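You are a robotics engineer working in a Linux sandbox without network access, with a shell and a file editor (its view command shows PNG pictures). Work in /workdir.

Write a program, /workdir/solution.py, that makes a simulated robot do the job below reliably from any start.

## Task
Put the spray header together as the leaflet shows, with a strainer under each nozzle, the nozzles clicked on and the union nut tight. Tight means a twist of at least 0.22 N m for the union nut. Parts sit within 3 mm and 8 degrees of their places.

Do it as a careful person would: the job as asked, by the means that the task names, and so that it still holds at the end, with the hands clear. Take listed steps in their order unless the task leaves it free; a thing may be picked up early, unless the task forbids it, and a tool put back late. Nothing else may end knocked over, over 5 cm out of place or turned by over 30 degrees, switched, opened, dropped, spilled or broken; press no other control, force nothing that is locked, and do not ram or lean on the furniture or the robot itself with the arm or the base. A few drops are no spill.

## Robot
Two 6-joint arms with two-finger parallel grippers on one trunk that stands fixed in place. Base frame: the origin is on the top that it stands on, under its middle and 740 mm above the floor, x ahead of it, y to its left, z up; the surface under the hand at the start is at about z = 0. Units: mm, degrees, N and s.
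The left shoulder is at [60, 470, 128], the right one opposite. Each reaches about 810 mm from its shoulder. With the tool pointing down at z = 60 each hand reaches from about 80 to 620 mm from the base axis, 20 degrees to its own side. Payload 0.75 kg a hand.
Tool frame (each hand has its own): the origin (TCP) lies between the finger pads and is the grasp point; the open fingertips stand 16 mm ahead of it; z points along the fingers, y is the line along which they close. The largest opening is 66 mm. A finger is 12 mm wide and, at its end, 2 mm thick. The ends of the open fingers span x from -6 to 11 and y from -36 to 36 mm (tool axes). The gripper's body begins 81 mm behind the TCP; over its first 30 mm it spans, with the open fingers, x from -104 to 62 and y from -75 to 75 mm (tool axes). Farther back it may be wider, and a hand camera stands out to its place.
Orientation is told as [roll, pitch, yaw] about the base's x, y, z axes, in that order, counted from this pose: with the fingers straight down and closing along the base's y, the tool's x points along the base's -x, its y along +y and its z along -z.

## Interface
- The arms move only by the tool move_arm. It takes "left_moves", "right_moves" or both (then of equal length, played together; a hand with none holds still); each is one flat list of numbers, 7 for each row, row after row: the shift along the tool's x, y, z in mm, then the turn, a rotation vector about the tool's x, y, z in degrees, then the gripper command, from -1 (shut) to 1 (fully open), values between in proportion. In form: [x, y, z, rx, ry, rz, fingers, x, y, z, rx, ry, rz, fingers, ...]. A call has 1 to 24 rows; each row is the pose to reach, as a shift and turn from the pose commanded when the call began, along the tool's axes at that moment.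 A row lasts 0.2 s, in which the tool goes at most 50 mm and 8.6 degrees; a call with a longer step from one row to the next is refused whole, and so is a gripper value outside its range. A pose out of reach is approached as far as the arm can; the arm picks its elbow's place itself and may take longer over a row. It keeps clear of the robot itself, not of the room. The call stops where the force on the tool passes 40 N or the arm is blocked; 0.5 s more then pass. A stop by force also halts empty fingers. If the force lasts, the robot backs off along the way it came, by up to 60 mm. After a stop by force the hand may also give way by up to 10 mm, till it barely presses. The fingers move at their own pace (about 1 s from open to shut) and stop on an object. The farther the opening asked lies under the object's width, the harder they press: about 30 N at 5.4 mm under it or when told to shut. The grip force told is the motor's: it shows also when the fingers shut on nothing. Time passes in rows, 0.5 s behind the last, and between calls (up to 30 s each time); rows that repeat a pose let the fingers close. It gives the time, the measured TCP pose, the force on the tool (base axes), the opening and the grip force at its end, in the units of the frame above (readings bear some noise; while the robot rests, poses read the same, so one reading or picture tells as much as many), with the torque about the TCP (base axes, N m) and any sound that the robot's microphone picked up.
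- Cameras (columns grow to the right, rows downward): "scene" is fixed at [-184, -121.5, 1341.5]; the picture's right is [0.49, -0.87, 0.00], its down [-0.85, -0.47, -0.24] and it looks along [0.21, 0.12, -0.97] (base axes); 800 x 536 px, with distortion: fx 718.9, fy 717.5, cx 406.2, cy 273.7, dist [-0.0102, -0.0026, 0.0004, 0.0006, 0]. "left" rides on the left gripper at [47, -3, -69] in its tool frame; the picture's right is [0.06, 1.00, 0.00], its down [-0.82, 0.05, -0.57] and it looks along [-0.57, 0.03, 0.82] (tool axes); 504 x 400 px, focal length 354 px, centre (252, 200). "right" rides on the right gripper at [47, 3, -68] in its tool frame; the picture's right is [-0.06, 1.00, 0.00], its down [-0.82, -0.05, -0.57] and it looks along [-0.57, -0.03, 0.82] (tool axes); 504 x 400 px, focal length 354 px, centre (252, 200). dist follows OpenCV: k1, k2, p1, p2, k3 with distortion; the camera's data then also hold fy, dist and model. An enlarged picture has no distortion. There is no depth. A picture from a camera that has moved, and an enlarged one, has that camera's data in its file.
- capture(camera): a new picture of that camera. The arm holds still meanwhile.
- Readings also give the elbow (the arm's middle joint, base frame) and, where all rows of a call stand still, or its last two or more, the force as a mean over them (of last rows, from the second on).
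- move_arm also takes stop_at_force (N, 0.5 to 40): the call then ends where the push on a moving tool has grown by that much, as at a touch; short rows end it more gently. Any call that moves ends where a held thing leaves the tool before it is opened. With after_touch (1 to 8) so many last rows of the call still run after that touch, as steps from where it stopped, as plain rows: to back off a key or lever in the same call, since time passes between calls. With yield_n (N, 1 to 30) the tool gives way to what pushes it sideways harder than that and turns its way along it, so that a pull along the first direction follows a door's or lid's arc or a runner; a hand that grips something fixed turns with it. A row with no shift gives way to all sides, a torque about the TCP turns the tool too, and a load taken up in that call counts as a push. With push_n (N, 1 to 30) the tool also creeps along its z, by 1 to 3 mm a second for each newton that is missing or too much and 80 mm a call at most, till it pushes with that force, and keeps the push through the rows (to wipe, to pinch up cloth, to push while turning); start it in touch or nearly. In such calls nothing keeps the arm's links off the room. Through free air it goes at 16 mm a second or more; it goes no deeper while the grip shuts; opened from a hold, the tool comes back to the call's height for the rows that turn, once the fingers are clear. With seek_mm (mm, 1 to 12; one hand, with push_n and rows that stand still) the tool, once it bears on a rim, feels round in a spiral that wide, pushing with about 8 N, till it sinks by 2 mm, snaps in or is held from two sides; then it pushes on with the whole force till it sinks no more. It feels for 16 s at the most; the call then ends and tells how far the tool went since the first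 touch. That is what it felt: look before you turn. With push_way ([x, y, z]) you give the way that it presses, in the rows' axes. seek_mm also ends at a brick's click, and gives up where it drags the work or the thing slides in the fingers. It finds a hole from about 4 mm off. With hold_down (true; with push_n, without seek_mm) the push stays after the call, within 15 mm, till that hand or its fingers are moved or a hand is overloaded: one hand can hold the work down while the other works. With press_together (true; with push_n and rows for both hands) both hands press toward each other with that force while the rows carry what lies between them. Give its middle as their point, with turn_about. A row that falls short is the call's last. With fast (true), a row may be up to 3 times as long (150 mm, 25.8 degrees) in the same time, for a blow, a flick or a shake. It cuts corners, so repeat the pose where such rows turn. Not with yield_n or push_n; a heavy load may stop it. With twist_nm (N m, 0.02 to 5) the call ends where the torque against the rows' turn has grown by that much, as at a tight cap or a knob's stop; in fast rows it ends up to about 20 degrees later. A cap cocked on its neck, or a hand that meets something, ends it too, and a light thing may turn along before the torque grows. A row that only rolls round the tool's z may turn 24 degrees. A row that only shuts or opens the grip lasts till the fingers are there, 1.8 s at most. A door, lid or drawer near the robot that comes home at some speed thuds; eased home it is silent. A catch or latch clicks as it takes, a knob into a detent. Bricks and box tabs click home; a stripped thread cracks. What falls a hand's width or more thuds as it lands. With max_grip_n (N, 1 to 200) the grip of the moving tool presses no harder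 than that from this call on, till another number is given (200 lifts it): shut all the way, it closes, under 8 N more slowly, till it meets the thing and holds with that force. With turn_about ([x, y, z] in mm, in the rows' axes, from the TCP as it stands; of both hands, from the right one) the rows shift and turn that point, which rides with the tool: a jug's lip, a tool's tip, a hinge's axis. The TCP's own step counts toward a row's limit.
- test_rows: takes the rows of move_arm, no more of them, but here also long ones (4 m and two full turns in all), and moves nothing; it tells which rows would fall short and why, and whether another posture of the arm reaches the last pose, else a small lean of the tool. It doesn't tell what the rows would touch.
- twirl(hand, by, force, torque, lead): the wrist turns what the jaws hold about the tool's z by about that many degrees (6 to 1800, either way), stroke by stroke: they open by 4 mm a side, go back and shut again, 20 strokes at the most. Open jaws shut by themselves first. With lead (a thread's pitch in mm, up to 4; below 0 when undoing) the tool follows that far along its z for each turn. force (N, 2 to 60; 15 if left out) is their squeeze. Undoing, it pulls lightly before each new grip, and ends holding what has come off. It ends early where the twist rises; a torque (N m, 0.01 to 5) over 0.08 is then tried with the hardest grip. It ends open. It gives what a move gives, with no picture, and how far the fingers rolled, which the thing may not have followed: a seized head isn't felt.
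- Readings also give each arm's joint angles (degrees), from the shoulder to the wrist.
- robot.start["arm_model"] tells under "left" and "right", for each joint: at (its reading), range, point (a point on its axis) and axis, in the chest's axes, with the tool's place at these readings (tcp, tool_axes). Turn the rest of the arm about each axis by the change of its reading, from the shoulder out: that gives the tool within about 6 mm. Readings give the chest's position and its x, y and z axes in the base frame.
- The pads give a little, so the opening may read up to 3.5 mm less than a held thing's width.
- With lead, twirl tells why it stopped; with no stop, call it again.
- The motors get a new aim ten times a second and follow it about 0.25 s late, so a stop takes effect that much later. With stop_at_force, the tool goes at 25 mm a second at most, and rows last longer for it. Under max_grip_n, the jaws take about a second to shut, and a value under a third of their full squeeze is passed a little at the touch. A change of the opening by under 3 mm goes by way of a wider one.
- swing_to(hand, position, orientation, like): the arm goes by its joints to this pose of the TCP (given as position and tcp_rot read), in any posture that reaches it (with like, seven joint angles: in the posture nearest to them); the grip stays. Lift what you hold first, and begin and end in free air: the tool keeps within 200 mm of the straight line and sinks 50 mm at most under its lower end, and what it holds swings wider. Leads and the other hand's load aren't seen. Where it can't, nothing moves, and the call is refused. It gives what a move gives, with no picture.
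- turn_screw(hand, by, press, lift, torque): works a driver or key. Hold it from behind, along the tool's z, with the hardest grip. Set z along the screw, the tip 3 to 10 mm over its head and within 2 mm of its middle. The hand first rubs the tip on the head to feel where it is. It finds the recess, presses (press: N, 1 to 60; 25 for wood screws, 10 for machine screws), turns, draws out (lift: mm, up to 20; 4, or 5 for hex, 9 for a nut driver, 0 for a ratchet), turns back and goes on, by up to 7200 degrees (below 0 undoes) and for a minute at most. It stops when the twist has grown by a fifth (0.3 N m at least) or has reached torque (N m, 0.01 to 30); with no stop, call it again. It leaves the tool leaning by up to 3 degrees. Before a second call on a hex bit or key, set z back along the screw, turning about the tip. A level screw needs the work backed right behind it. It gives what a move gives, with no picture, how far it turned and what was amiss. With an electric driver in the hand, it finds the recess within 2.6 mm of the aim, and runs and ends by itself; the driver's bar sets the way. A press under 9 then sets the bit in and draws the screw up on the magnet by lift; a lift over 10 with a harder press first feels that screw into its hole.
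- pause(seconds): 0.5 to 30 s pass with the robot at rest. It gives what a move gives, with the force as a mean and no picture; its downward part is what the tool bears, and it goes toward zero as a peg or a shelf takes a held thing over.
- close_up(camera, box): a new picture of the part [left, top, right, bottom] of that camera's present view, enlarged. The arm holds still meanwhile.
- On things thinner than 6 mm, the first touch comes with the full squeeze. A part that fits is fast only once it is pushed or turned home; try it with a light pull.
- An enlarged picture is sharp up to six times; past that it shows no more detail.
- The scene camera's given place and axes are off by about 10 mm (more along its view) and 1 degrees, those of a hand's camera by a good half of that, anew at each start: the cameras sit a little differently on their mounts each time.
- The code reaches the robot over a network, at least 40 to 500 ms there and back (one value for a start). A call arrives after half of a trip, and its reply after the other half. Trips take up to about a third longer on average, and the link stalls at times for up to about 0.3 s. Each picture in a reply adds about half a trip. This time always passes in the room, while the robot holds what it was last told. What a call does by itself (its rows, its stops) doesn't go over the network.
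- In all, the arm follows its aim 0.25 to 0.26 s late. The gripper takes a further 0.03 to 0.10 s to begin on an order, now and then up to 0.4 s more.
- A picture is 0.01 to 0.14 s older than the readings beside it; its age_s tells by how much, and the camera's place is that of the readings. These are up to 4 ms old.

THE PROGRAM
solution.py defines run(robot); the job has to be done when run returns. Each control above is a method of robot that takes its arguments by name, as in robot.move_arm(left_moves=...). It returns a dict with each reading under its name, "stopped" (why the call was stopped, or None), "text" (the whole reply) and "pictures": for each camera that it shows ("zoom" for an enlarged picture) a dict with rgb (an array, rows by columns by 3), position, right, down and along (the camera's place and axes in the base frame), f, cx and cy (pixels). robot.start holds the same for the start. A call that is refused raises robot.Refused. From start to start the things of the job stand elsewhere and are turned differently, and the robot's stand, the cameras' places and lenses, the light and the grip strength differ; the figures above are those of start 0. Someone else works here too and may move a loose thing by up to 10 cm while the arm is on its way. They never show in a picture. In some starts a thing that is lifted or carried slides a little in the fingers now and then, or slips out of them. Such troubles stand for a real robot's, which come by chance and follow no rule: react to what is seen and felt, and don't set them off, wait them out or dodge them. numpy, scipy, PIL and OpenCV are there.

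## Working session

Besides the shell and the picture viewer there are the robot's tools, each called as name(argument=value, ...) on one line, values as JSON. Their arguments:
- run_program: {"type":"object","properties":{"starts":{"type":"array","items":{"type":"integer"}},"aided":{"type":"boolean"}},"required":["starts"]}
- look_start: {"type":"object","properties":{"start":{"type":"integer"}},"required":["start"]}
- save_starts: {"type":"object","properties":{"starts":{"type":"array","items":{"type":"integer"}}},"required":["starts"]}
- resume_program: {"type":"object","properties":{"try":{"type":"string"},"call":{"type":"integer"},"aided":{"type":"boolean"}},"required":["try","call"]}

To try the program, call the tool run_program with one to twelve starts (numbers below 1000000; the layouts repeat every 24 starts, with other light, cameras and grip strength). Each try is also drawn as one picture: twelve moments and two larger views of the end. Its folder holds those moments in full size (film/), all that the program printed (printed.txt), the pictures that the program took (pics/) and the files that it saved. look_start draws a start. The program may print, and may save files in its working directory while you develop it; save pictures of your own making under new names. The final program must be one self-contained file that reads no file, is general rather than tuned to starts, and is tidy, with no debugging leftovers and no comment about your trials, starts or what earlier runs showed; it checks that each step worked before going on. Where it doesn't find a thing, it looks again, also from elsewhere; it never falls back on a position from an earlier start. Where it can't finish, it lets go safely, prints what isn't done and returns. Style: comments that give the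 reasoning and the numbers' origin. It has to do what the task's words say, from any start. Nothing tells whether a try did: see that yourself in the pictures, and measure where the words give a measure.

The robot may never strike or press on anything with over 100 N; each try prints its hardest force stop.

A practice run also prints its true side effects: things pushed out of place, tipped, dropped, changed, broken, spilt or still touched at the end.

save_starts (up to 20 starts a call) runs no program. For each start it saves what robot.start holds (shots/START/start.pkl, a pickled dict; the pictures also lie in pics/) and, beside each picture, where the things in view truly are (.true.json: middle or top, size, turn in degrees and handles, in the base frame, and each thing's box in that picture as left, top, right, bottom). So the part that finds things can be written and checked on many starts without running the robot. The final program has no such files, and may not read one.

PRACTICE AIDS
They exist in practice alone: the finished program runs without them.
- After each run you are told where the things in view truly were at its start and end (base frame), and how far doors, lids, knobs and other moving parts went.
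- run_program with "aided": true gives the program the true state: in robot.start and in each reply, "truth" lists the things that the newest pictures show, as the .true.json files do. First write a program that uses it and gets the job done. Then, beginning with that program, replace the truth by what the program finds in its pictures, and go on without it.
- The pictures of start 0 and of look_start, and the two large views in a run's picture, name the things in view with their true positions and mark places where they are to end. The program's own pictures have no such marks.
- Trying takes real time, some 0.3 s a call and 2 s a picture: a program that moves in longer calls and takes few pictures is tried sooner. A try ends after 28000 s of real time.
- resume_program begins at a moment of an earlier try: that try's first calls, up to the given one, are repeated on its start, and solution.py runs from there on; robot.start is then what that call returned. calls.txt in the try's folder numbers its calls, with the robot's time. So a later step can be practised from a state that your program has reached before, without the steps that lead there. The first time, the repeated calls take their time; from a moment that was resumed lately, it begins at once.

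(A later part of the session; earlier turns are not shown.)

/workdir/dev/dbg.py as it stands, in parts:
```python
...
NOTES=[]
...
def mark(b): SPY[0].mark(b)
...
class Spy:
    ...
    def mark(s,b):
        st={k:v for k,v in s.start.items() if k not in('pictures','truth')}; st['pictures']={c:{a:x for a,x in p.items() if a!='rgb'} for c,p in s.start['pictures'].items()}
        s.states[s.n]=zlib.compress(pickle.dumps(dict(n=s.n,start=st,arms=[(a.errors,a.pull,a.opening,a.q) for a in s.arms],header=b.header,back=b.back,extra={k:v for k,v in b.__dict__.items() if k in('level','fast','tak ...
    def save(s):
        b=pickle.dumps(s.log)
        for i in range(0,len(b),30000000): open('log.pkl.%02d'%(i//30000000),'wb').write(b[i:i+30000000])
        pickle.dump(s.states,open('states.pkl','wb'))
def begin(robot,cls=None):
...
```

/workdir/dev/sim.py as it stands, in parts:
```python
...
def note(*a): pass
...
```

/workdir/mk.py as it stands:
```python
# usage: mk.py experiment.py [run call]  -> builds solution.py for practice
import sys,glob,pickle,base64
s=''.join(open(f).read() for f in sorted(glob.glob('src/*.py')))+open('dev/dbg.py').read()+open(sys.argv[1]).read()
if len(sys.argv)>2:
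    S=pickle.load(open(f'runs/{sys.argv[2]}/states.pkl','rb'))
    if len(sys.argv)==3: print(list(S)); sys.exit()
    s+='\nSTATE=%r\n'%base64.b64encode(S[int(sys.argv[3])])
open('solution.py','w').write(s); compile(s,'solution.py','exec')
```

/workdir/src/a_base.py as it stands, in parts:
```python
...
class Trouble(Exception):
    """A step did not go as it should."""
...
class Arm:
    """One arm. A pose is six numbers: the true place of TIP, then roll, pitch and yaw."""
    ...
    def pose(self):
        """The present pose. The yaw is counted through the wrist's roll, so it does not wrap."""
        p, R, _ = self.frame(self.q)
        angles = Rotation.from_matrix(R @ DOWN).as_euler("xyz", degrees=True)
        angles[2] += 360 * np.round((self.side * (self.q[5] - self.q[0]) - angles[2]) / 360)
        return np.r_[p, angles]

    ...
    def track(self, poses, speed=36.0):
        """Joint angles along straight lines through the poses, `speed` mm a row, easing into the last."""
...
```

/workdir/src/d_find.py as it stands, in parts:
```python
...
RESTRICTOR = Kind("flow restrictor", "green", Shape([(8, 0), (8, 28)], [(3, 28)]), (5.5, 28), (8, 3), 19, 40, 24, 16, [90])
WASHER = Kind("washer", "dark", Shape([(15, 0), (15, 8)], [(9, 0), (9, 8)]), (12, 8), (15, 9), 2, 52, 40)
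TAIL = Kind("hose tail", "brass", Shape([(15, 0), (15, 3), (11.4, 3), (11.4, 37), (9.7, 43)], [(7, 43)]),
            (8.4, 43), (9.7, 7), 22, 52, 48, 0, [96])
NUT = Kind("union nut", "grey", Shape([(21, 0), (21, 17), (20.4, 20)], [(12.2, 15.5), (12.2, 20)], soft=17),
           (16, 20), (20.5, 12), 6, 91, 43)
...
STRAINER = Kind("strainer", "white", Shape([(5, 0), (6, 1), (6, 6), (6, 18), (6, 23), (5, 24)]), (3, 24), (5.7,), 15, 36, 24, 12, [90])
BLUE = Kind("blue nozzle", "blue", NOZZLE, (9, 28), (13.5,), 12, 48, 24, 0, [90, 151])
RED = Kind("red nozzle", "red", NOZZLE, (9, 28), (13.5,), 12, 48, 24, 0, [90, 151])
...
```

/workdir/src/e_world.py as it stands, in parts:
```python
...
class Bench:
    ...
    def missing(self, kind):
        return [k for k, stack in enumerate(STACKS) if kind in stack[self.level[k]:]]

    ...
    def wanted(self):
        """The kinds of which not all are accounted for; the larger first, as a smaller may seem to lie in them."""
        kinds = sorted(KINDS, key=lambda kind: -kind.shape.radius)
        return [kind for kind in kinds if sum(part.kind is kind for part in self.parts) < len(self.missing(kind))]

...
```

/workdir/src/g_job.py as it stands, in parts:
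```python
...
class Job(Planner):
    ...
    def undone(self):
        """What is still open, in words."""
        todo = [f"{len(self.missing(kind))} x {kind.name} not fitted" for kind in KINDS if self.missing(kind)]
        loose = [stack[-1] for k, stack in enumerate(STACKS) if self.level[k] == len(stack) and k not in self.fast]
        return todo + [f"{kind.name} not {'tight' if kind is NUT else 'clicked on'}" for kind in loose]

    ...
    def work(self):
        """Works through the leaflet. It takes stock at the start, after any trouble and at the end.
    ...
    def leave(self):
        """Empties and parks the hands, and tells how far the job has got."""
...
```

run_program(starts=[109680,766993,652370,445323,439684,848237,106494,693463,217400,114417,529426,960587])

```text
start 109680: the program ran to its end; ended at 1413 s after 912 calls; force stops 0; side effects: none; picture: runs/042_start109680/film.png
truly, at the start (base frame, mm): spray header middle [203.0, 62.0, 20.0], turned -108.0 degrees; jet strainer middle [61.0, 302.0, 16.0], turned 111.0 degrees; jet strainer middle [102.0, 318.0, 16.0], turned 111.0 degrees; jet strainer middle [144.0, 333.0, 16.0], turned 111.0 degrees; jet strainer middle [185.0, 349.0, 16.0], turned 111.0 degrees; jet strainer middle [77.0, 261.0, 16.0], turned 111.0 degrees; jet strainer middle [118.0, 277.0, 16.0], turned 111.0 degrees; jet strainer middle [159.0, 292.0, 16.0], turned 111.0 degrees; jet strainer middle [200.0, 308.0, 16.0], turned 111.0 degrees; flow restrictor middle [337.0, 173.0, 14.0], turned 127.0 degrees; sealing washer middle [336.0, 129.0, 4.0], turned 87.0 degrees; hose tail middle [352.0, 63.0, 22.0], turned 94.0 degrees; red nozzle middle [148.0, -133.0, 17.0], turned 99.0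 degrees; blue nozzle middle [88.0, -191.0, 17.0], turned 85.0 degrees; blue nozzle middle [33.0, -217.0, 17.0], turned 105.0 degrees; red nozzle middle [223.0, -139.0, 17.0], turned 76.0 degrees
truly, at the end (base frame, mm): spray header middle [203.0, 62.0, 20.0], turned -108.0 degrees; flow restrictor middle [202.0, 62.0, 38.0], turned 148.0 degrees; hose tail middle [202.0, 62.0, 69.0], turned -163.0 degrees; red nozzle middle [280.0, 160.0, 41.0], turned 146.0 degrees; blue nozzle middle [143.0, 16.0, 41.0], turned 102.0 degrees; blue nozzle middle [182.0, 133.0, 41.0], turned -62.0 degrees; red nozzle middle [205.0, -63.0, 41.0], turned 84.0 degrees; red nozzle middle [200.0, 187.0, 41.0], turned -173.0 degrees; blue nozzle middle [223.0, -10.0, 41.0], turned 71.0 degrees; blue nozzle middle [262.0, 108.0, 41.0], turned 57.0 degrees; red nozzle middle [125.0, -37.0, 41.0], turned 112.0 degrees; union nut middle [203.0, 62.0, 47.0], turned 25.0 degrees; spout tube middle [310.0, 595.0, 68.0], turned 0.0 degrees; plunger knob middle [290.0, 515.0, 12.0], turned 90.0 degrees; portion collar middle [220.0, 515.0, 5.0], turned 90.0 degrees; portion collar middle [160.0, 515.0, 5.0], turned 90.0 degrees
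Taking stock, as the blue nozzle is not at [  89. -194.].
The spray header is assembled.

start 766993: the program ran to its end; ended at 1475 s after 839 calls; force stops 0; side effects: none; picture: runs/042_start766993/film.png
truly, at the start (base frame, mm): spray header middle [174.0, 98.0, 20.0], turned -81.0 degrees; jet strainer middle [191.0, 390.0, 16.0], turned 68.0 degrees; jet strainer middle [231.0, 374.0, 16.0], turned 68.0 degrees; jet strainer middle [272.0, 357.0, 16.0], turned 68.0 degrees; jet strainer middle [313.0, 341.0, 16.0], turned 68.0 degrees; jet strainer middle [174.0, 349.0, 16.0], turned 68.0 degrees; jet strainer middle [215.0, 333.0, 16.0], turned 68.0 degrees; jet strainer middle [256.0, 317.0, 16.0], turned 68.0 degrees; jet strainer middle [297.0, 300.0, 16.0], turned 68.0 degrees; flow restrictor middle [374.0, 187.0, 14.0], turned 79.0 degrees; sealing washer middle [349.0, 145.0, 4.0], turned 92.0 degrees; hose tail middle [290.0, 114.0, 22.0], turned 106.0 degrees; blue nozzle middle [288.0, -53.0, 17.0], turned 111.0 degrees; blue nozzle middle [101.0, -278.0, 17.0], turned 75.0 degrees; red nozzle middle [209.0, -129.0, 17.0], turned 65.0 degrees; red nozzle middle [15.0, -171.0, 17.0], turned 61.0 degrees
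truly, at the end (base frame, mm): spray header middle [174.0, 98.0, 20.0], turned -81.0 degrees; jet strainer middle [115.0, 208.0, 36.0], turned 36.0 degrees; hose tail middle [174.0, 99.0, 69.0], turned 90.0 degrees; red nozzle middle [197.0, 222.0, 41.0], turned 123.0 degrees; blue nozzle middle [206.0, 166.0, 41.0], turned 112.0 degrees; blue nozzle middle [225.0, 44.0, 41.0], turned -7.0 degrees; red nozzle middle [115.0, 208.0, 41.0], turned 63.0 degrees; red nozzle middle [234.0, -12.0, 41.0], turned 31.0 degrees; blue nozzle middle [143.0, 31.0, 41.0], turned 107.0 degrees; blue nozzle middle [123.0, 153.0, 41.0], turned 132.0 degrees; red nozzle middle [151.0, -25.0, 41.0], turned 2.0 degrees; union nut middle [174.0, 98.0, 47.0], turned -154.0 degrees; strainer block middle [234.0, 353.0, 7.0], turned -113.0 degrees; plunger knob middle [290.0, 515.0, 12.0], turned 90.0 degrees; portion collar middle [220.0, 515.0, 5.0], turned 90.0 degrees; portion collar middle [160.0, 515.0, 5.0], turned 90.0 degrees
The spray header is assembled.

start 652370: the program ran to its end; ended at 1521 s after 1136 calls; force stops 0; side effects: none; picture: runs/042_start652370/film.png
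truly, at the start (base frame, mm): spray header middle [188.0, 78.0, 20.0], turned -91.0 degrees; jet strainer middle [24.0, 341.0, 16.0], turned 96.0 degrees; jet strainer middle [68.0, 346.0, 16.0], turned 96.0 degrees; jet strainer middle [111.0, 351.0, 16.0], turned 96.0 degrees; jet strainer middle [155.0, 356.0, 16.0], turned 96.0 degrees; jet strainer middle [29.0, 297.0, 16.0], turned 96.0 degrees; jet strainer middle [72.0, 302.0, 16.0], turned 96.0 degrees; jet strainer middle [116.0, 307.0, 16.0], turned 96.0 degrees; jet strainer middle [160.0, 312.0, 16.0], turned 96.0 degrees; flow restrictor middle [276.0, 286.0, 14.0], turned 111.0 degrees; sealing washer middle [285.0, 107.0, 4.0], turned 109.0 degrees; hose tail middle [341.0, 44.0, 22.0], turned 84.0 degrees; red nozzle middle [69.0, -85.0, 17.0], turned 95.0 degrees; blue nozzle middle [136.0, -117.0, 17.0], turned 112.0 degrees; blue nozzle middle [68.0, -203.0, 17.0], turned 73.0 degrees; red nozzle middle [90.0, 7.0, 17.0], turned 62.0 degrees
truly, at the end (base frame, mm): spray header middle [187.0, 79.0, 20.0], turned -91.0 degrees; jet strainer middle [148.0, 198.0, 36.0], turned 111.0 degrees; hose tail middle [187.0, 79.0, 69.0], turned -172.0 degrees; red nozzle middle [232.0, 196.0, 41.0], turned 37.0 degrees; blue nozzle middle [147.0, 142.0, 41.0], turned 128.0 degrees; blue nozzle middle [231.0, 141.0, 41.0], turned 170.0 degrees; red nozzle middle [147.0, 197.0, 41.0], turned -3.0 degrees; red nozzle middle [227.0, -39.0, 41.0], turned 91.0 degrees; blue nozzle middle [228.0, 15.0, 41.0], turned 139.0 degrees; blue nozzle middle [144.0, 18.0, 41.0], turned -56.0 degrees; red nozzle middle [143.0, -38.0, 41.0], turned 145.0 degrees; union nut middle [187.0, 79.0, 47.0], turned 67.0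 degrees; spout tube middle [310.0, 595.0, 68.0], turned 0.0 degrees; small ball middle [218.0, 595.0, 11.0], turned 90.0 degrees; drying block middle [230.0, 595.0, 17.0], turned -90.0 degrees; strainer block middle [90.0, 326.0, 7.0], turned -81.0 degrees
Taking stock, as the blue nozzle is not at [ 302. -185.].
The spray header is assembled.

start 445323: the program ran to its end; ended at 1321 s after 773 calls; force stops 0; side effects: none; picture: runs/042_start445323/film.png
truly, at the start (base frame, mm): spray header middle [199.0, 21.0, 20.0], turned -100.0 degrees; jet strainer middle [255.0, 323.0, 16.0], turned 109.0 degrees; jet strainer middle [297.0, 337.0, 16.0], turned 109.0 degrees; jet strainer middle [339.0, 352.0, 16.0], turned 109.0 degrees; jet strainer middle [270.0, 281.0, 16.0], turned 109.0 degrees; jet strainer middle [311.0, 296.0, 16.0], turned 109.0 degrees; jet strainer middle [353.0, 310.0, 16.0], turned 109.0 degrees; flow restrictor middle [309.0, 117.0, 14.0], turned 93.0 degrees; sealing washer middle [339.0, 73.0, 4.0], turned 89.0 degrees; hose tail middle [341.0, 14.0, 22.0], turned 64.0 degrees; red nozzle middle [76.0, -61.0, 17.0], turned 60.0 degrees; blue nozzle middle [219.0, -229.0, 17.0], turned 93.0 degrees; blue nozzle middle [164.0, -165.0, 17.0], turned 64.0 degrees; red nozzle middle [228.0, -184.0, 17.0], turned 92.0 degrees; red nozzle middle [69.0, -114.0, 17.0], turned 108.0 degrees; blue nozzle middle [334.0, -285.0, 17.0], turned 55.0 degrees
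truly, at the end (base frame, mm): spray header middle [198.0, 22.0, 20.0], turned -100.0 degrees; jet strainer middle [219.0, -101.0, 36.0], turned 28.0 degrees; flow restrictor middle [198.0, 23.0, 38.0], turned -165.0 degrees; hose tail middle [199.0, 23.0, 69.0], turned 169.0 degrees; red nozzle middle [177.0, 146.0, 41.0], turned 46.0 degrees; blue nozzle middle [250.0, 76.0, 41.0], turned 125.0 degrees; blue nozzle middle [168.0, 91.0, 41.0], turned 72.0 degrees; red nozzle middle [137.0, -87.0, 42.0], turned 111.0 degrees; red nozzle middle [260.0, 132.0, 41.0], turned -175.0 degrees; blue nozzle middle [229.0, -46.0, 41.0], turned -60.0 degrees; blue nozzle middle [146.0, -31.0, 41.0], turned -160.0 degrees; red nozzle middle [220.0, -101.0, 41.0], turned -9.0 degrees; union nut middle [198.0, 22.0, 47.0], turned -36.0 degrees; spout tube middle [310.0, 545.0, 68.0], turned 0.0 degrees; plunger knob middle [290.0, 465.0, 12.0], turned 90.0 degrees; strainer block middle [273.0, 316.0, 7.0], turned -72.0 degrees
The spray header is assembled.

start 439684: the program ran to its end; ended at 1182 s after 828 calls; force stops 0; side effects: none; picture: runs/042_start439684/film.png
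truly, at the start (base frame, mm): spray header middle [193.0, -113.0, 20.0], turned -67.0 degrees; jet strainer middle [78.0, 152.0, 16.0], turned 117.0 degrees; jet strainer middle [118.0, 171.0, 16.0], turned 117.0 degrees; jet strainer middle [157.0, 191.0, 16.0], turned 117.0 degrees; jet strainer middle [196.0, 211.0, 16.0], turned 117.0 degrees; jet strainer middle [98.0, 112.0, 16.0], turned 117.0 degrees; jet strainer middle [138.0, 132.0, 16.0], turned 117.0 degrees; jet strainer middle [177.0, 152.0, 16.0], turned 117.0 degrees; jet strainer middle [216.0, 172.0, 16.0], turned 117.0 degrees; flow restrictor middle [354.0, -29.0, 14.0], turned 75.0 degrees; sealing washer middle [339.0, -83.0, 4.0], turned 104.0 degrees; hose tail middle [340.0, -150.0, 22.0], turned 83.0 degrees; red nozzle middle [144.0, -300.0, 17.0], turned 79.0 degrees; blue nozzle middle [213.0, -387.0, 17.0], turned 91.0 degrees; blue nozzle middle [82.0, -338.0, 17.0], turned 119.0 degrees; red nozzle middle [230.0, -328.0, 17.0], turned 91.0 degrees
truly, at the end (base frame, mm): spray header middle [193.0, -114.0, 20.0], turned -68.0 degrees; jet strainer middle [130.0, -72.0, 36.0], turned 119.0 degrees; hose tail middle [193.0, -114.0, 69.0], turned 59.0 degrees; red nozzle middle [109.0, -20.0, 41.0], turned 99.0 degrees; blue nozzle middle [254.0, -156.0, 42.0], turned 72.0 degrees; blue nozzle middle [208.0, -41.0, 41.0], turned 108.0 degrees; red nozzle middle [199.0, -239.0, 42.0], turned 125.0 degrees; red nozzle middle [187.0, 11.0, 41.0], turned 58.0 degrees; blue nozzle middle [177.0, -187.0, 41.0], turned 61.0 degrees; blue nozzle middle [130.0, -73.0, 41.0], turned 31.0 degrees; red nozzle middle [276.0, -208.0, 41.0], turned 174.0 degrees; union nut middle [193.0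, -114.0, 47.0], turned -13.0 degrees; spout tube middle [310.0, 395.0, 68.0], turned 0.0 degrees; small ball middle [218.0, 395.0, 11.0], turned 90.0 degrees; drying block middle [230.0, 395.0, 17.0], turned -90.0 degrees; plunger knob middle [290.0, 315.0, 12.0], turned 90.0 degrees
The spray header is assembled.

start 848237: the program ran to its end; ended at 1338 s after 913 calls; force stops 0; side effects: none; picture: runs/042_start848237/film.png
truly, at the start (base frame, mm): spray header middle [237.0, 103.0, 20.0], turned -92.0 degrees; jet strainer middle [141.0, 382.0, 16.0], turned 82.0 degrees; jet strainer middle [185.0, 376.0, 16.0], turned 82.0 degrees; jet strainer middle [228.0, 370.0, 16.0], turned 82.0 degrees; jet strainer middle [272.0, 363.0, 16.0], turned 82.0 degrees; jet strainer middle [135.0, 339.0, 16.0], turned 82.0 degrees; jet strainer middle [178.0, 332.0, 16.0], turned 82.0 degrees; jet strainer middle [222.0, 326.0, 16.0], turned 82.0 degrees; jet strainer middle [266.0, 320.0, 16.0], turned 82.0 degrees; flow restrictor middle [357.0, 196.0, 14.0], turned 98.0 degrees; sealing washer middle [343.0, 145.0, 4.0], turned 63.0 degrees; hose tail middle [336.0, 30.0, 22.0], turned 95.0 degrees; red nozzle middle [82.0, -139.0, 17.0], turned 98.0 degrees; blue nozzle middle [140.0, -66.0, 17.0], turned 72.0 degrees; blue nozzle middle [156.0, -243.0, 17.0], turned 85.0 degrees; red nozzle middle [210.0, -147.0, 17.0], turned 121.0 degrees
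truly, at the end (base frame, mm): spray header middle [235.0, 108.0, 20.0], turned -92.0 degrees; jet strainer middle [197.0, 228.0, 36.0], turned 71.0 degrees; hose tail middle [235.0, 108.0, 69.0], turned 120.0 degrees; red nozzle middle [281.0, 224.0, 41.0], turned 139.0 degrees; blue nozzle middle [195.0, 171.0, 41.0], turned 89.0 degrees; blue nozzle middle [279.0, 168.0, 41.0], turned -63.0 degrees; red nozzle middle [188.0, -9.0, 41.0], turned 131.0 degrees; red nozzle middle [272.0, -12.0, 41.0], turned 89.0 degrees; blue nozzle middle [274.0, 44.0, 41.0], turned 166.0 degrees; blue nozzle middle [190.0, 47.0, 41.0], turned 106.0 degrees; red nozzle middle [197.0, 227.0, 41.0], turned 123.0 degrees; union nut middle [235.0, 108.0, 47.0], turned 136.0 degrees; spout tube middle [310.0, 595.0, 68.0], turned 0.0 degrees; strainer block middle [206.0, 348.0, 7.0], turned -97.0 degrees; plunger knob middle [290.0, 515.0, 12.0], turned 90.0 degrees; portion collar middle [220.0, 515.0, 5.0], turned 90.0 degrees
The spray header is assembled.

start 106494: the program ran to its end; ended at 1385 s after 981 calls; force stops 0; side effects: none; picture: runs/042_start106494/film.png
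truly, at the start (base frame, mm): spray header middle [230.0, 111.0, 20.0], turned -94.0 degrees; jet strainer middle [205.0, 409.0, 16.0], turned 68.0 degrees; jet strainer middle [246.0, 393.0, 16.0], turned 68.0 degrees; jet strainer middle [287.0, 377.0, 16.0], turned 68.0 degrees; jet strainer middle [327.0, 361.0, 16.0], turned 68.0 degrees; jet strainer middle [189.0, 369.0, 16.0], turned 68.0 degrees; jet strainer middle [229.0, 352.0, 16.0], turned 68.0 degrees; jet strainer middle [270.0, 336.0, 16.0], turned 68.0 degrees; jet strainer middle [311.0, 320.0, 16.0], turned 68.0 degrees; flow restrictor middle [349.0, 179.0, 14.0], turned 65.0 degrees; sealing washer middle [346.0, 123.0, 4.0], turned 78.0 degrees; hose tail middle [345.0, 55.0, 22.0], turned 102.0 degrees; red nozzle middle [139.0, -83.0, 17.0], turned 97.0 degrees; blue nozzle middle [208.0, -190.0, 17.0], turned 64.0 degrees; blue nozzle middle [213.0, -292.0, 17.0], turned 122.0 degrees; red nozzle middle [324.0, -114.0, 17.0], turned 64.0 degrees
truly, at the end (base frame, mm): spray header middle [229.0, 113.0, 20.0], turned -94.0 degrees; jet strainer middle [196.0, 234.0, 36.0], turned 31.0 degrees; hose tail middle [229.0, 112.0, 69.0], turned 116.0 degrees; red nozzle middle [196.0, 233.0, 41.0], turned 118.0 degrees; blue nozzle middle [192.0, 177.0, 41.0], turned 81.0 degrees; blue nozzle middle [267.0, 47.0, 41.0], turned 137.0 degrees; red nozzle middle [280.0, 227.0, 41.0], turned 81.0 degrees; red nozzle middle [263.0, -8.0, 41.0], turned 58.0 degrees; blue nozzle middle [183.0, 54.0, 41.0], turned 122.0 degrees; blue nozzle middle [276.0, 172.0, 41.0], turned 172.0 degrees; red nozzle middle [179.0, -2.0, 41.0], turned 97.0 degrees; union nut middle [229.0, 113.0, 47.0], turned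 84.0 degrees; strainer block middle [244.0, 373.0, 7.0], turned -112.0 degrees; spout tube middle [310.0, 595.0, 68.0], turned 0.0 degrees; plunger knob middle [290.0, 515.0, 12.0], turned 90.0 degrees; portion collar middle [220.0, 515.0, 5.0], turned 90.0 degrees
Taking stock, as the left hand was stopped: stopped in row 9 (left hand): the held thing left the tool; the commanded pose is now the measured one.
The spray header is assembled.

start 693463: the program ran to its end; ended at 1340 s after 922 calls; force stops 0; side effects: none; picture: runs/042_start693463/film.png
truly, at the start (base frame, mm): spray header middle [170.0, 80.0, 20.0], turned -91.0 degrees; jet strainer middle [247.0, 416.0, 16.0], turned 50.0 degrees; jet strainer middle [281.0, 387.0, 16.0], turned 50.0 degrees; jet strainer middle [315.0, 359.0, 16.0], turned 50.0 degrees; jet strainer middle [348.0, 331.0, 16.0], turned 50.0 degrees; jet strainer middle [219.0, 382.0, 16.0], turned 50.0 degrees; jet strainer middle [253.0, 354.0, 16.0], turned 50.0 degrees; jet strainer middle [286.0, 325.0, 16.0], turned 50.0 degrees; jet strainer middle [320.0, 297.0, 16.0], turned 50.0 degrees; flow restrictor middle [367.0, 190.0, 14.0], turned 120.0 degrees; sealing washer middle [286.0, 103.0, 4.0], turned 67.0 degrees; hose tail middle [361.0, 53.0, 22.0], turned 67.0 degrees; red nozzle middle [118.0, -96.0, 17.0], turned 107.0 degrees; blue nozzle middle [301.0, -52.0, 17.0], turned 95.0 degrees; blue nozzle middle [157.0, -271.0, 17.0], turned 119.0 degrees; red nozzle middle [182.0, -97.0, 17.0], turned 64.0 degrees
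truly, at the end (base frame, mm): spray header middle [170.0, 82.0, 20.0], turned -92.0 degrees; flow restrictor middle [170.0, 82.0, 38.0], turned -155.0 degrees; hose tail middle [170.0, 82.0, 69.0], turned 166.0 degrees; red nozzle middle [131.0, 201.0, 41.0], turned 117.0 degrees; blue nozzle middle [129.0, 146.0, 41.0], turned 80.0 degrees; blue nozzle middle [210.0, 19.0, 41.0], turned 143.0 degrees; red nozzle middle [215.0, 199.0, 41.0], turned 96.0 degrees; red nozzle middle [125.0, -35.0, 42.0], turned 60.0 degrees; blue nozzle middle [126.0, 21.0, 41.0], turned 74.0 degrees; blue nozzle middle [214.0, 143.0, 41.0], turned 97.0 degrees; red nozzle middle [209.0, -37.0, 41.0], turned 28.0 degrees; union nut middle [170.0, 82.0, 47.0], turned 21.0 degrees; strainer block middle [267.0, 366.0, 7.0], turned -130.0 degrees; spout tube middle [310.0, 595.0, 68.0], turned 0.0 degrees; plunger knob middle [290.0, 515.0, 12.0], turned 90.0 degrees; portion collar middle [220.0, 515.0, 5.0], turned 90.0 degrees
Taking stock, as the blue nozzle is not at [ 141. -212.].
The spray header is assembled.

start 217400: the program ran to its end; ended at 1511 s after 869 calls; force stops 0; side effects: none; picture: runs/042_start217400/film.png
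truly, at the start (base frame, mm): spray header middle [203.0, 102.0, 20.0], turned -109.0 degrees; jet strainer middle [320.0, 378.0, 16.0], turned 103.0 degrees; jet strainer middle [363.0, 387.0, 16.0], turned 103.0 degrees; jet strainer middle [244.0, 316.0, 16.0], turned 103.0 degrees; jet strainer middle [330.0, 335.0, 16.0], turned 103.0 degrees; jet strainer middle [373.0, 345.0, 16.0], turned 103.0 degrees; flow restrictor middle [329.0, 179.0, 14.0], turned 98.0 degrees; sealing washer middle [346.0, 111.0, 4.0], turned 89.0 degrees; hose tail middle [343.0, 59.0, 22.0], turned 78.0 degrees; red nozzle middle [66.0, -79.0, 17.0], turned 112.0 degrees; blue nozzle middle [322.0, -158.0, 17.0], turned 107.0 degrees; blue nozzle middle [121.0, -265.0, 17.0], turned 108.0 degrees; red nozzle middle [163.0, -96.0, 17.0], turned 85.0 degrees; red nozzle middle [132.0, -187.0, 17.0], turned 63.0 degrees; blue nozzle middle [205.0, -214.0, 17.0], turned 63.0 degrees; blue nozzle middle [310.0, -216.0, 17.0], turned 101.0 degrees
truly, at the end (base frame, mm): spray header middle [203.0, 103.0, 20.0], turned -109.0 degrees; jet strainer middle [203.0, 228.0, 36.0], turned 48.0 degrees; hose tail middle [203.0, 103.0, 69.0], turned 96.0 degrees; red nozzle middle [203.0, 228.0, 41.0], turned 39.0 degrees; blue nozzle middle [184.0, 175.0, 41.0], turned 150.0 degrees; blue nozzle middle [142.0, 58.0, 41.0], turned 25.0 degrees; red nozzle middle [282.0, 200.0, 41.0], turned 109.0 degrees; red nozzle middle [203.0, -24.0, 42.0], turned 50.0 degrees; blue nozzle middle [263.0, 147.0, 41.0], turned -102.0 degrees; blue nozzle middle [222.0, 30.0, 41.0], turned 79.0 degrees; red nozzle middle [124.0, 5.0, 41.0], turned 104.0 degrees; union nut middle [203.0, 103.0, 47.0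], turned 86.0 degrees; strainer block middle [290.0, 360.0, 7.0], turned -78.0 degrees; plunger knob middle [290.0, 515.0, 12.0], turned 90.0 degrees
The spray header is assembled.

start 114417: the program ran to its end; ended at 1351 s after 978 calls; force stops 0; side effects: none; picture: runs/042_start114417/film.png
truly, at the start (base frame, mm): spray header middle [174.0, 23.0, 20.0], turned -73.0 degrees; jet strainer middle [44.0, 310.0, 16.0], turned 107.0 degrees; jet strainer middle [86.0, 323.0, 16.0], turned 107.0 degrees; jet strainer middle [128.0, 337.0, 16.0], turned 107.0 degrees; jet strainer middle [170.0, 350.0, 16.0], turned 107.0 degrees; jet strainer middle [57.0, 268.0, 16.0], turned 107.0 degrees; jet strainer middle [99.0, 281.0, 16.0], turned 107.0 degrees; jet strainer middle [141.0, 295.0, 16.0], turned 107.0 degrees; jet strainer middle [183.0, 308.0, 16.0], turned 107.0 degrees; flow restrictor middle [335.0, 151.0, 14.0], turned 55.0 degrees; sealing washer middle [369.0, 108.0, 4.0], turned 94.0 degrees; hose tail middle [327.0, 0.0, 22.0], turned 82.0 degrees; red nozzle middle [38.0, -121.0, 17.0], turned 120.0 degrees; blue nozzle middle [118.0, -169.0, 17.0], turned 84.0 degrees; blue nozzle middle [260.0, -309.0, 17.0], turned 90.0 degrees; red nozzle middle [222.0, -165.0, 17.0], turned 89.0 degrees
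truly, at the end (base frame, mm): spray header middle [172.0, 25.0, 20.0], turned -74.0 degrees; jet strainer middle [165.0, -99.0, 36.0], turned 89.0 degrees; hose tail middle [172.0, 25.0, 69.0], turned 85.0 degrees; red nozzle middle [180.0, 150.0, 41.0], turned 105.0 degrees; blue nozzle middle [195.0, 97.0, 41.0], turned 32.0 degrees; red nozzle middle [99.0, 127.0, 41.0], turned 112.0 degrees; red nozzle middle [165.0, -100.0, 41.0], turned 61.0 degrees; blue nozzle middle [230.0, -23.0, 41.0], turned -72.0 degrees; red nozzle middle [246.0, -76.0, 41.0], turned 91.0 degrees; union nut middle [172.0, 25.0, 47.0], turned 66.0 degrees; spout tube middle [310.0, 545.0, 68.0], turned 0.0 degrees; plunger knob middle [290.0, 465.0, 12.0], turned 90.0 degrees; portion collar middle [220.0, 465.0, 5.0], turned 90.0 degrees; portion collar middle [160.0, 465.0, 5.0], turned 90.0 degrees; small ball middle [218.0, 545.0, 11.0], turned 90.0 degrees; drying block middle [230.0, 545.0, 17.0], turned -90.0 degrees
Taking stock, as the blue nozzle is not at [ 114. -171.].
The spray header is assembled.

start 529426: the program ran to its end; ended at 1407 s after 874 calls; force stops 0; side effects: none; picture: runs/042_start529426/film.png
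truly, at the start (base frame, mm): spray header middle [222.0, -89.0, 20.0], turned -82.0 degrees; jet strainer middle [224.0, 176.0, 16.0], turned 80.0 degrees; jet strainer middle [267.0, 169.0, 16.0], turned 80.0 degrees; jet strainer middle [310.0, 161.0, 16.0], turned 80.0 degrees; jet strainer middle [354.0, 154.0, 16.0], turned 80.0 degrees; jet strainer middle [216.0, 133.0, 16.0], turned 80.0 degrees; jet strainer middle [260.0, 125.0, 16.0], turned 80.0 degrees; jet strainer middle [303.0, 118.0, 16.0], turned 80.0 degrees; jet strainer middle [346.0, 111.0, 16.0], turned 80.0 degrees; flow restrictor middle [351.0, 9.0, 14.0], turned 97.0 degrees; sealing washer middle [345.0, -55.0, 4.0], turned 102.0 degrees; hose tail middle [340.0, -139.0, 22.0], turned 75.0 degrees; red nozzle middle [17.0, -201.0, 17.0], turned 91.0 degrees; blue nozzle middle [112.0, -316.0, 17.0], turned 119.0 degrees; blue nozzle middle [227.0, -374.0, 17.0], turned 95.0 degrees; red nozzle middle [212.0, -272.0, 17.0], turned 107.0 degrees
truly, at the end (base frame, mm): spray header middle [222.0, -90.0, 20.0], turned -82.0 degrees; jet strainer middle [196.0, -213.0, 36.0], turned -115.0 degrees; hose tail middle [222.0, -90.0, 69.0], turned -28.0 degrees; red nozzle middle [248.0, 33.0, 41.0], turned 44.0 degrees; blue nozzle middle [255.0, -23.0, 41.0], turned 114.0 degrees; blue nozzle middle [172.0, -34.0, 41.0], turned 141.0 degrees; red nozzle middle [279.0, -202.0, 41.0], turned 88.0 degrees; red nozzle middle [165.0, 21.0, 41.0], turned 55.0 degrees; blue nozzle middle [189.0, -157.0, 41.0], turned 78.0 degrees; blue nozzle middle [272.0, -146.0, 41.0], turned 66.0 degrees; red nozzle middle [196.0, -213.0, 41.0], turned 130.0 degrees; union nut middle [222.0, -90.0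, 47.0], turned -21.0 degrees; spout tube middle [310.0, 395.0, 68.0], turned 0.0 degrees; small ball middle [218.0, 395.0, 11.0], turned 90.0 degrees; drying block middle [230.0, 395.0, 17.0], turned -90.0 degrees; plunger knob middle [290.0, 315.0, 12.0], turned 90.0 degrees
The spray header is assembled.

start 960587: the program ran to its end; ended at 1575 s after 864 calls; force stops 0; side effects: none; picture: runs/042_start960587/film.png
truly, at the start (base frame, mm): spray header middle [200.0, 60.0, 20.0], turned -88.0 degrees; jet strainer middle [191.0, 349.0, 16.0], turned 99.0 degrees; jet strainer middle [234.0, 356.0, 16.0], turned 99.0 degrees; jet strainer middle [277.0, 363.0, 16.0], turned 99.0 degrees; jet strainer middle [321.0, 370.0, 16.0], turned 99.0 degrees; jet strainer middle [198.0, 306.0, 16.0], turned 99.0 degrees; jet strainer middle [241.0, 313.0, 16.0], turned 99.0 degrees; jet strainer middle [285.0, 320.0, 16.0], turned 99.0 degrees; jet strainer middle [328.0, 327.0, 16.0], turned 99.0 degrees; flow restrictor middle [287.0, 248.0, 14.0], turned 87.0 degrees; sealing washer middle [314.0, 189.0, 4.0], turned 80.0 degrees; hose tail middle [314.0, 68.0, 22.0], turned 78.0 degrees; red nozzle middle [84.0, -58.0, 17.0], turned 71.0 degrees; blue nozzle middle [227.0, -194.0, 17.0], turned 90.0 degrees; blue nozzle middle [142.0, -124.0, 17.0], turned 104.0 degrees; red nozzle middle [322.0, -116.0, 17.0], turned 68.0 degrees
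truly, at the end (base frame, mm): spray header middle [200.0, 61.0, 20.0], turned -88.0 degrees; flow restrictor middle [200.0, 61.0, 38.0], turned 61.0 degrees; hose tail middle [201.0, 61.0, 69.0], turned 63.0 degrees; red nozzle middle [239.0, 180.0, 41.0], turned 71.0 degrees; blue nozzle middle [156.0, 122.0, 41.0], turned 125.0 degrees; blue nozzle middle [240.0, 124.0, 42.0], turned 124.0 degrees; red nozzle middle [246.0, -55.0, 41.0], turned 65.0 degrees; red nozzle middle [162.0, -58.0, 41.0], turned 97.0 degrees; blue nozzle middle [160.0, -2.0, 41.0], turned 90.0 degrees; blue nozzle middle [244.0, 1.0, 41.0], turned 30.0 degrees; red nozzle middle [154.0, 178.0, 41.0], turned 94.0 degrees; union nut middle [200.0, 61.0, 47.0], turned 72.0 degrees; strainer block middle [248.0, 346.0, 7.0], turned -81.0 degrees; spout tube middle [310.0, 595.0, 68.0], turned 0.0 degrees; plunger knob middle [290.0, 515.0, 12.0], turned 90.0 degrees; portion collar middle [160.0, 515.0, 5.0], turned 90.0 degrees
The spray header is assembled.
```

```bash
cd /workdir; cp solution.py tmp/final_042.py; cp -r src src_042; ls runs/042_start106494; grep -n -i "left the tool" runs/042_start106494/calls.txt | head; sed -n 1,3p runs/042_start106494/calls.txt | cut -c1-300
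```

```text
calls.txt
film
film.png
pics
printed.txt
solution.py
1 2.4 s move_arm
2 5.7 s move_arm
3 9.5 s move_arm
```

View /workdir/runs/042_start106494/film.png

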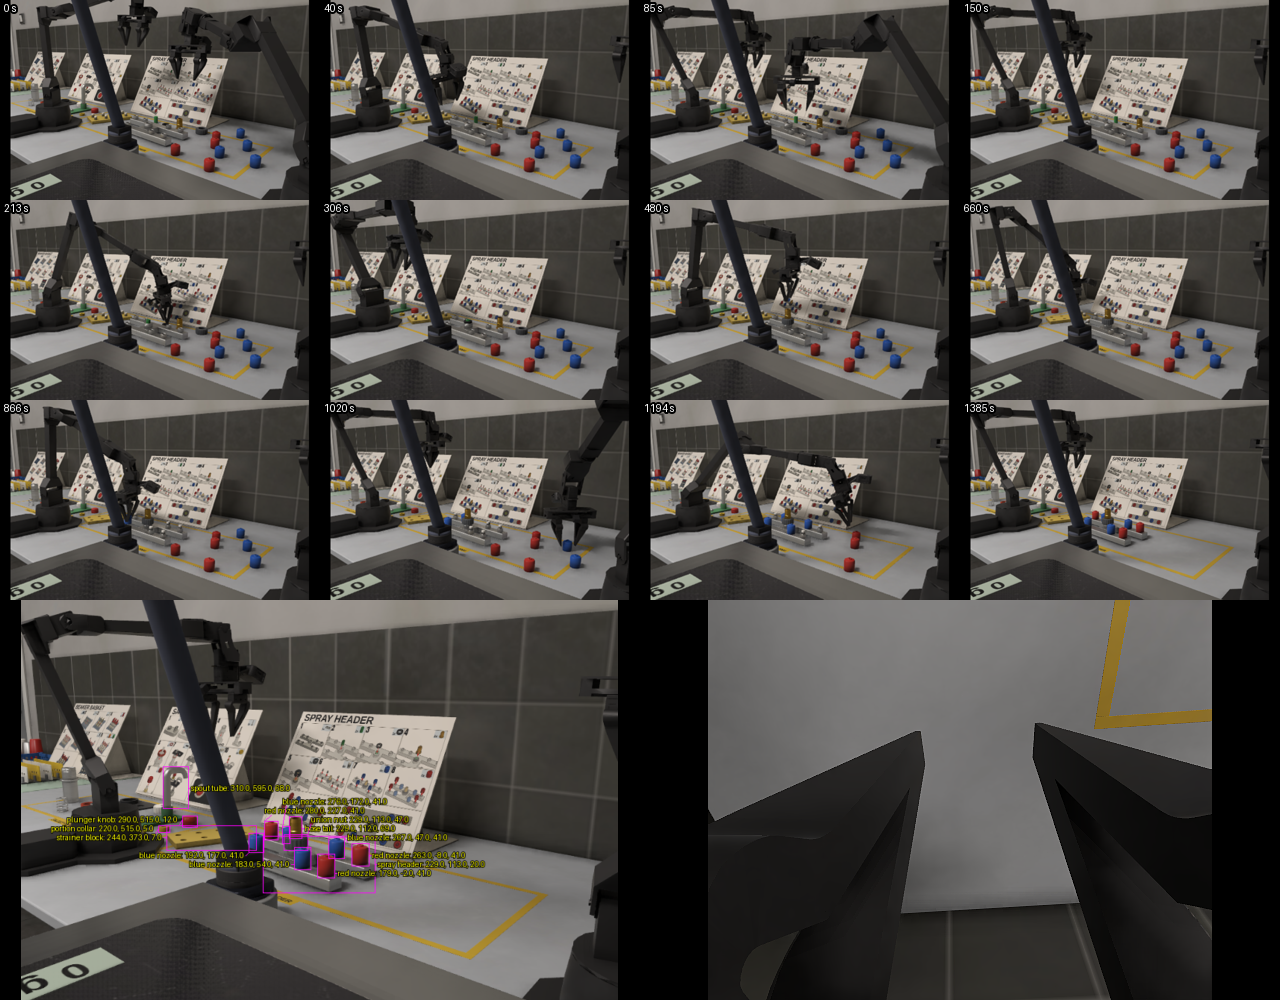

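```bash
cd /workdir; cat > dev/d4.py <<'E'
PLAN={}
def rig(r,b,kinds=3):
    rng=np.random.default_rng(int(abs(b.header[0])*1000))
    pool=[RESTRICTOR,WASHER,TAIL,NUT,STRAINER,BLUE,RED]
    for i in rng.choice(7,kinds,replace=False,p=[.15,.1,.2,.15,.2,.1,.1]): k=pool[i]; PLAN[k]=int(rng.integers(len(b.missing(k))))
    note('PLAN',{k.name:n for k,n in PLAN.items()})
    pick,drive=Job.pick,Arm.drive; armed=[]
    def pick2(s,arm,grip,pose,part):
        pick(s,arm,grip,pose,part)
        if part.kind in PLAN:
            PLAN[part.kind]-=1
            if PLAN[part.kind]<0: del PLAN[part.kind]; armed.append(1)
    def drive2(s,track,opening=None,**o):
        if armed and s.grip and len(track)>5:
            armed.clear(); n=int(rng.integers(2,len(track)))
            drive(s,track[:n]); g=s.grip; s.grip=None; note('DROP',g.kind.name,s.pose()); drive(s,[s.q],60); drive(s,[s.q],0); s.grip=g
            raise Trouble('dropped')
        return drive(s,track,opening,**o)
    Job.pick,Arm.drive=pick2,drive2
class Stop(BaseException): pass
def run(robot):
    r,b=begin(robot,Job)
    try:
        b.begun='STATE' in globals()
        if not b.begun: rig(r,b)
        ts=Job.take_stock; seen=[]
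        def take_stock(s):
            seen.append(sum(s.level)+len(s.fast))
            if len(seen)>4 and seen[-5]==seen[-1]: raise Stop
            if not any(a.grip and a.width>a.grip.width-5 for a in s.arms): mark(s)
            ts(s); note('WANTED',[k.name for k in s.wanted()])
        Job.take_stock=take_stock
        ns=Job.next_step; last=[]
        def next_step(s):
            if not PLAN and not any(p.tilt for p in s.parts) and not s.wanted() and not s.relayed and len(seen)>1 and sum(s.level)+len(s.fast)>seen[-1]+1 and all(k not in s.missing(kk) or True for kk in () for k in ()): raise Stop
            return ns(s)
        Job.next_step=next_step
        b.work(); b.leave(); note('UNDONE',b.undone())
    except Stop: note('UNDONE stop',len(seen)>4 and seen[-5]==seen[-1],b.undone()[:1])
    except Exception: note(traceback.format_exc())
    finally:
        r.save(); open('notes.txt','w').write(''.join(NOTES))
E
python3 - <<'E'
s=open('/workdir/dev/d4.py').read()
s=s.replace(" and all(k not in s.missing(kk) or True for kk in () for k in ())","")
s=s.replace("if not PLAN and not any","if not PLAN and not ARMED and not any").replace("armed=[]","armed=ARMED").replace("PLAN={}","PLAN={}; ARMED=[]")
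open('/workdir/dev/d4.py','w').write(s)
E
python3 mk.py dev/d4.py
```

```text
(no output)
```

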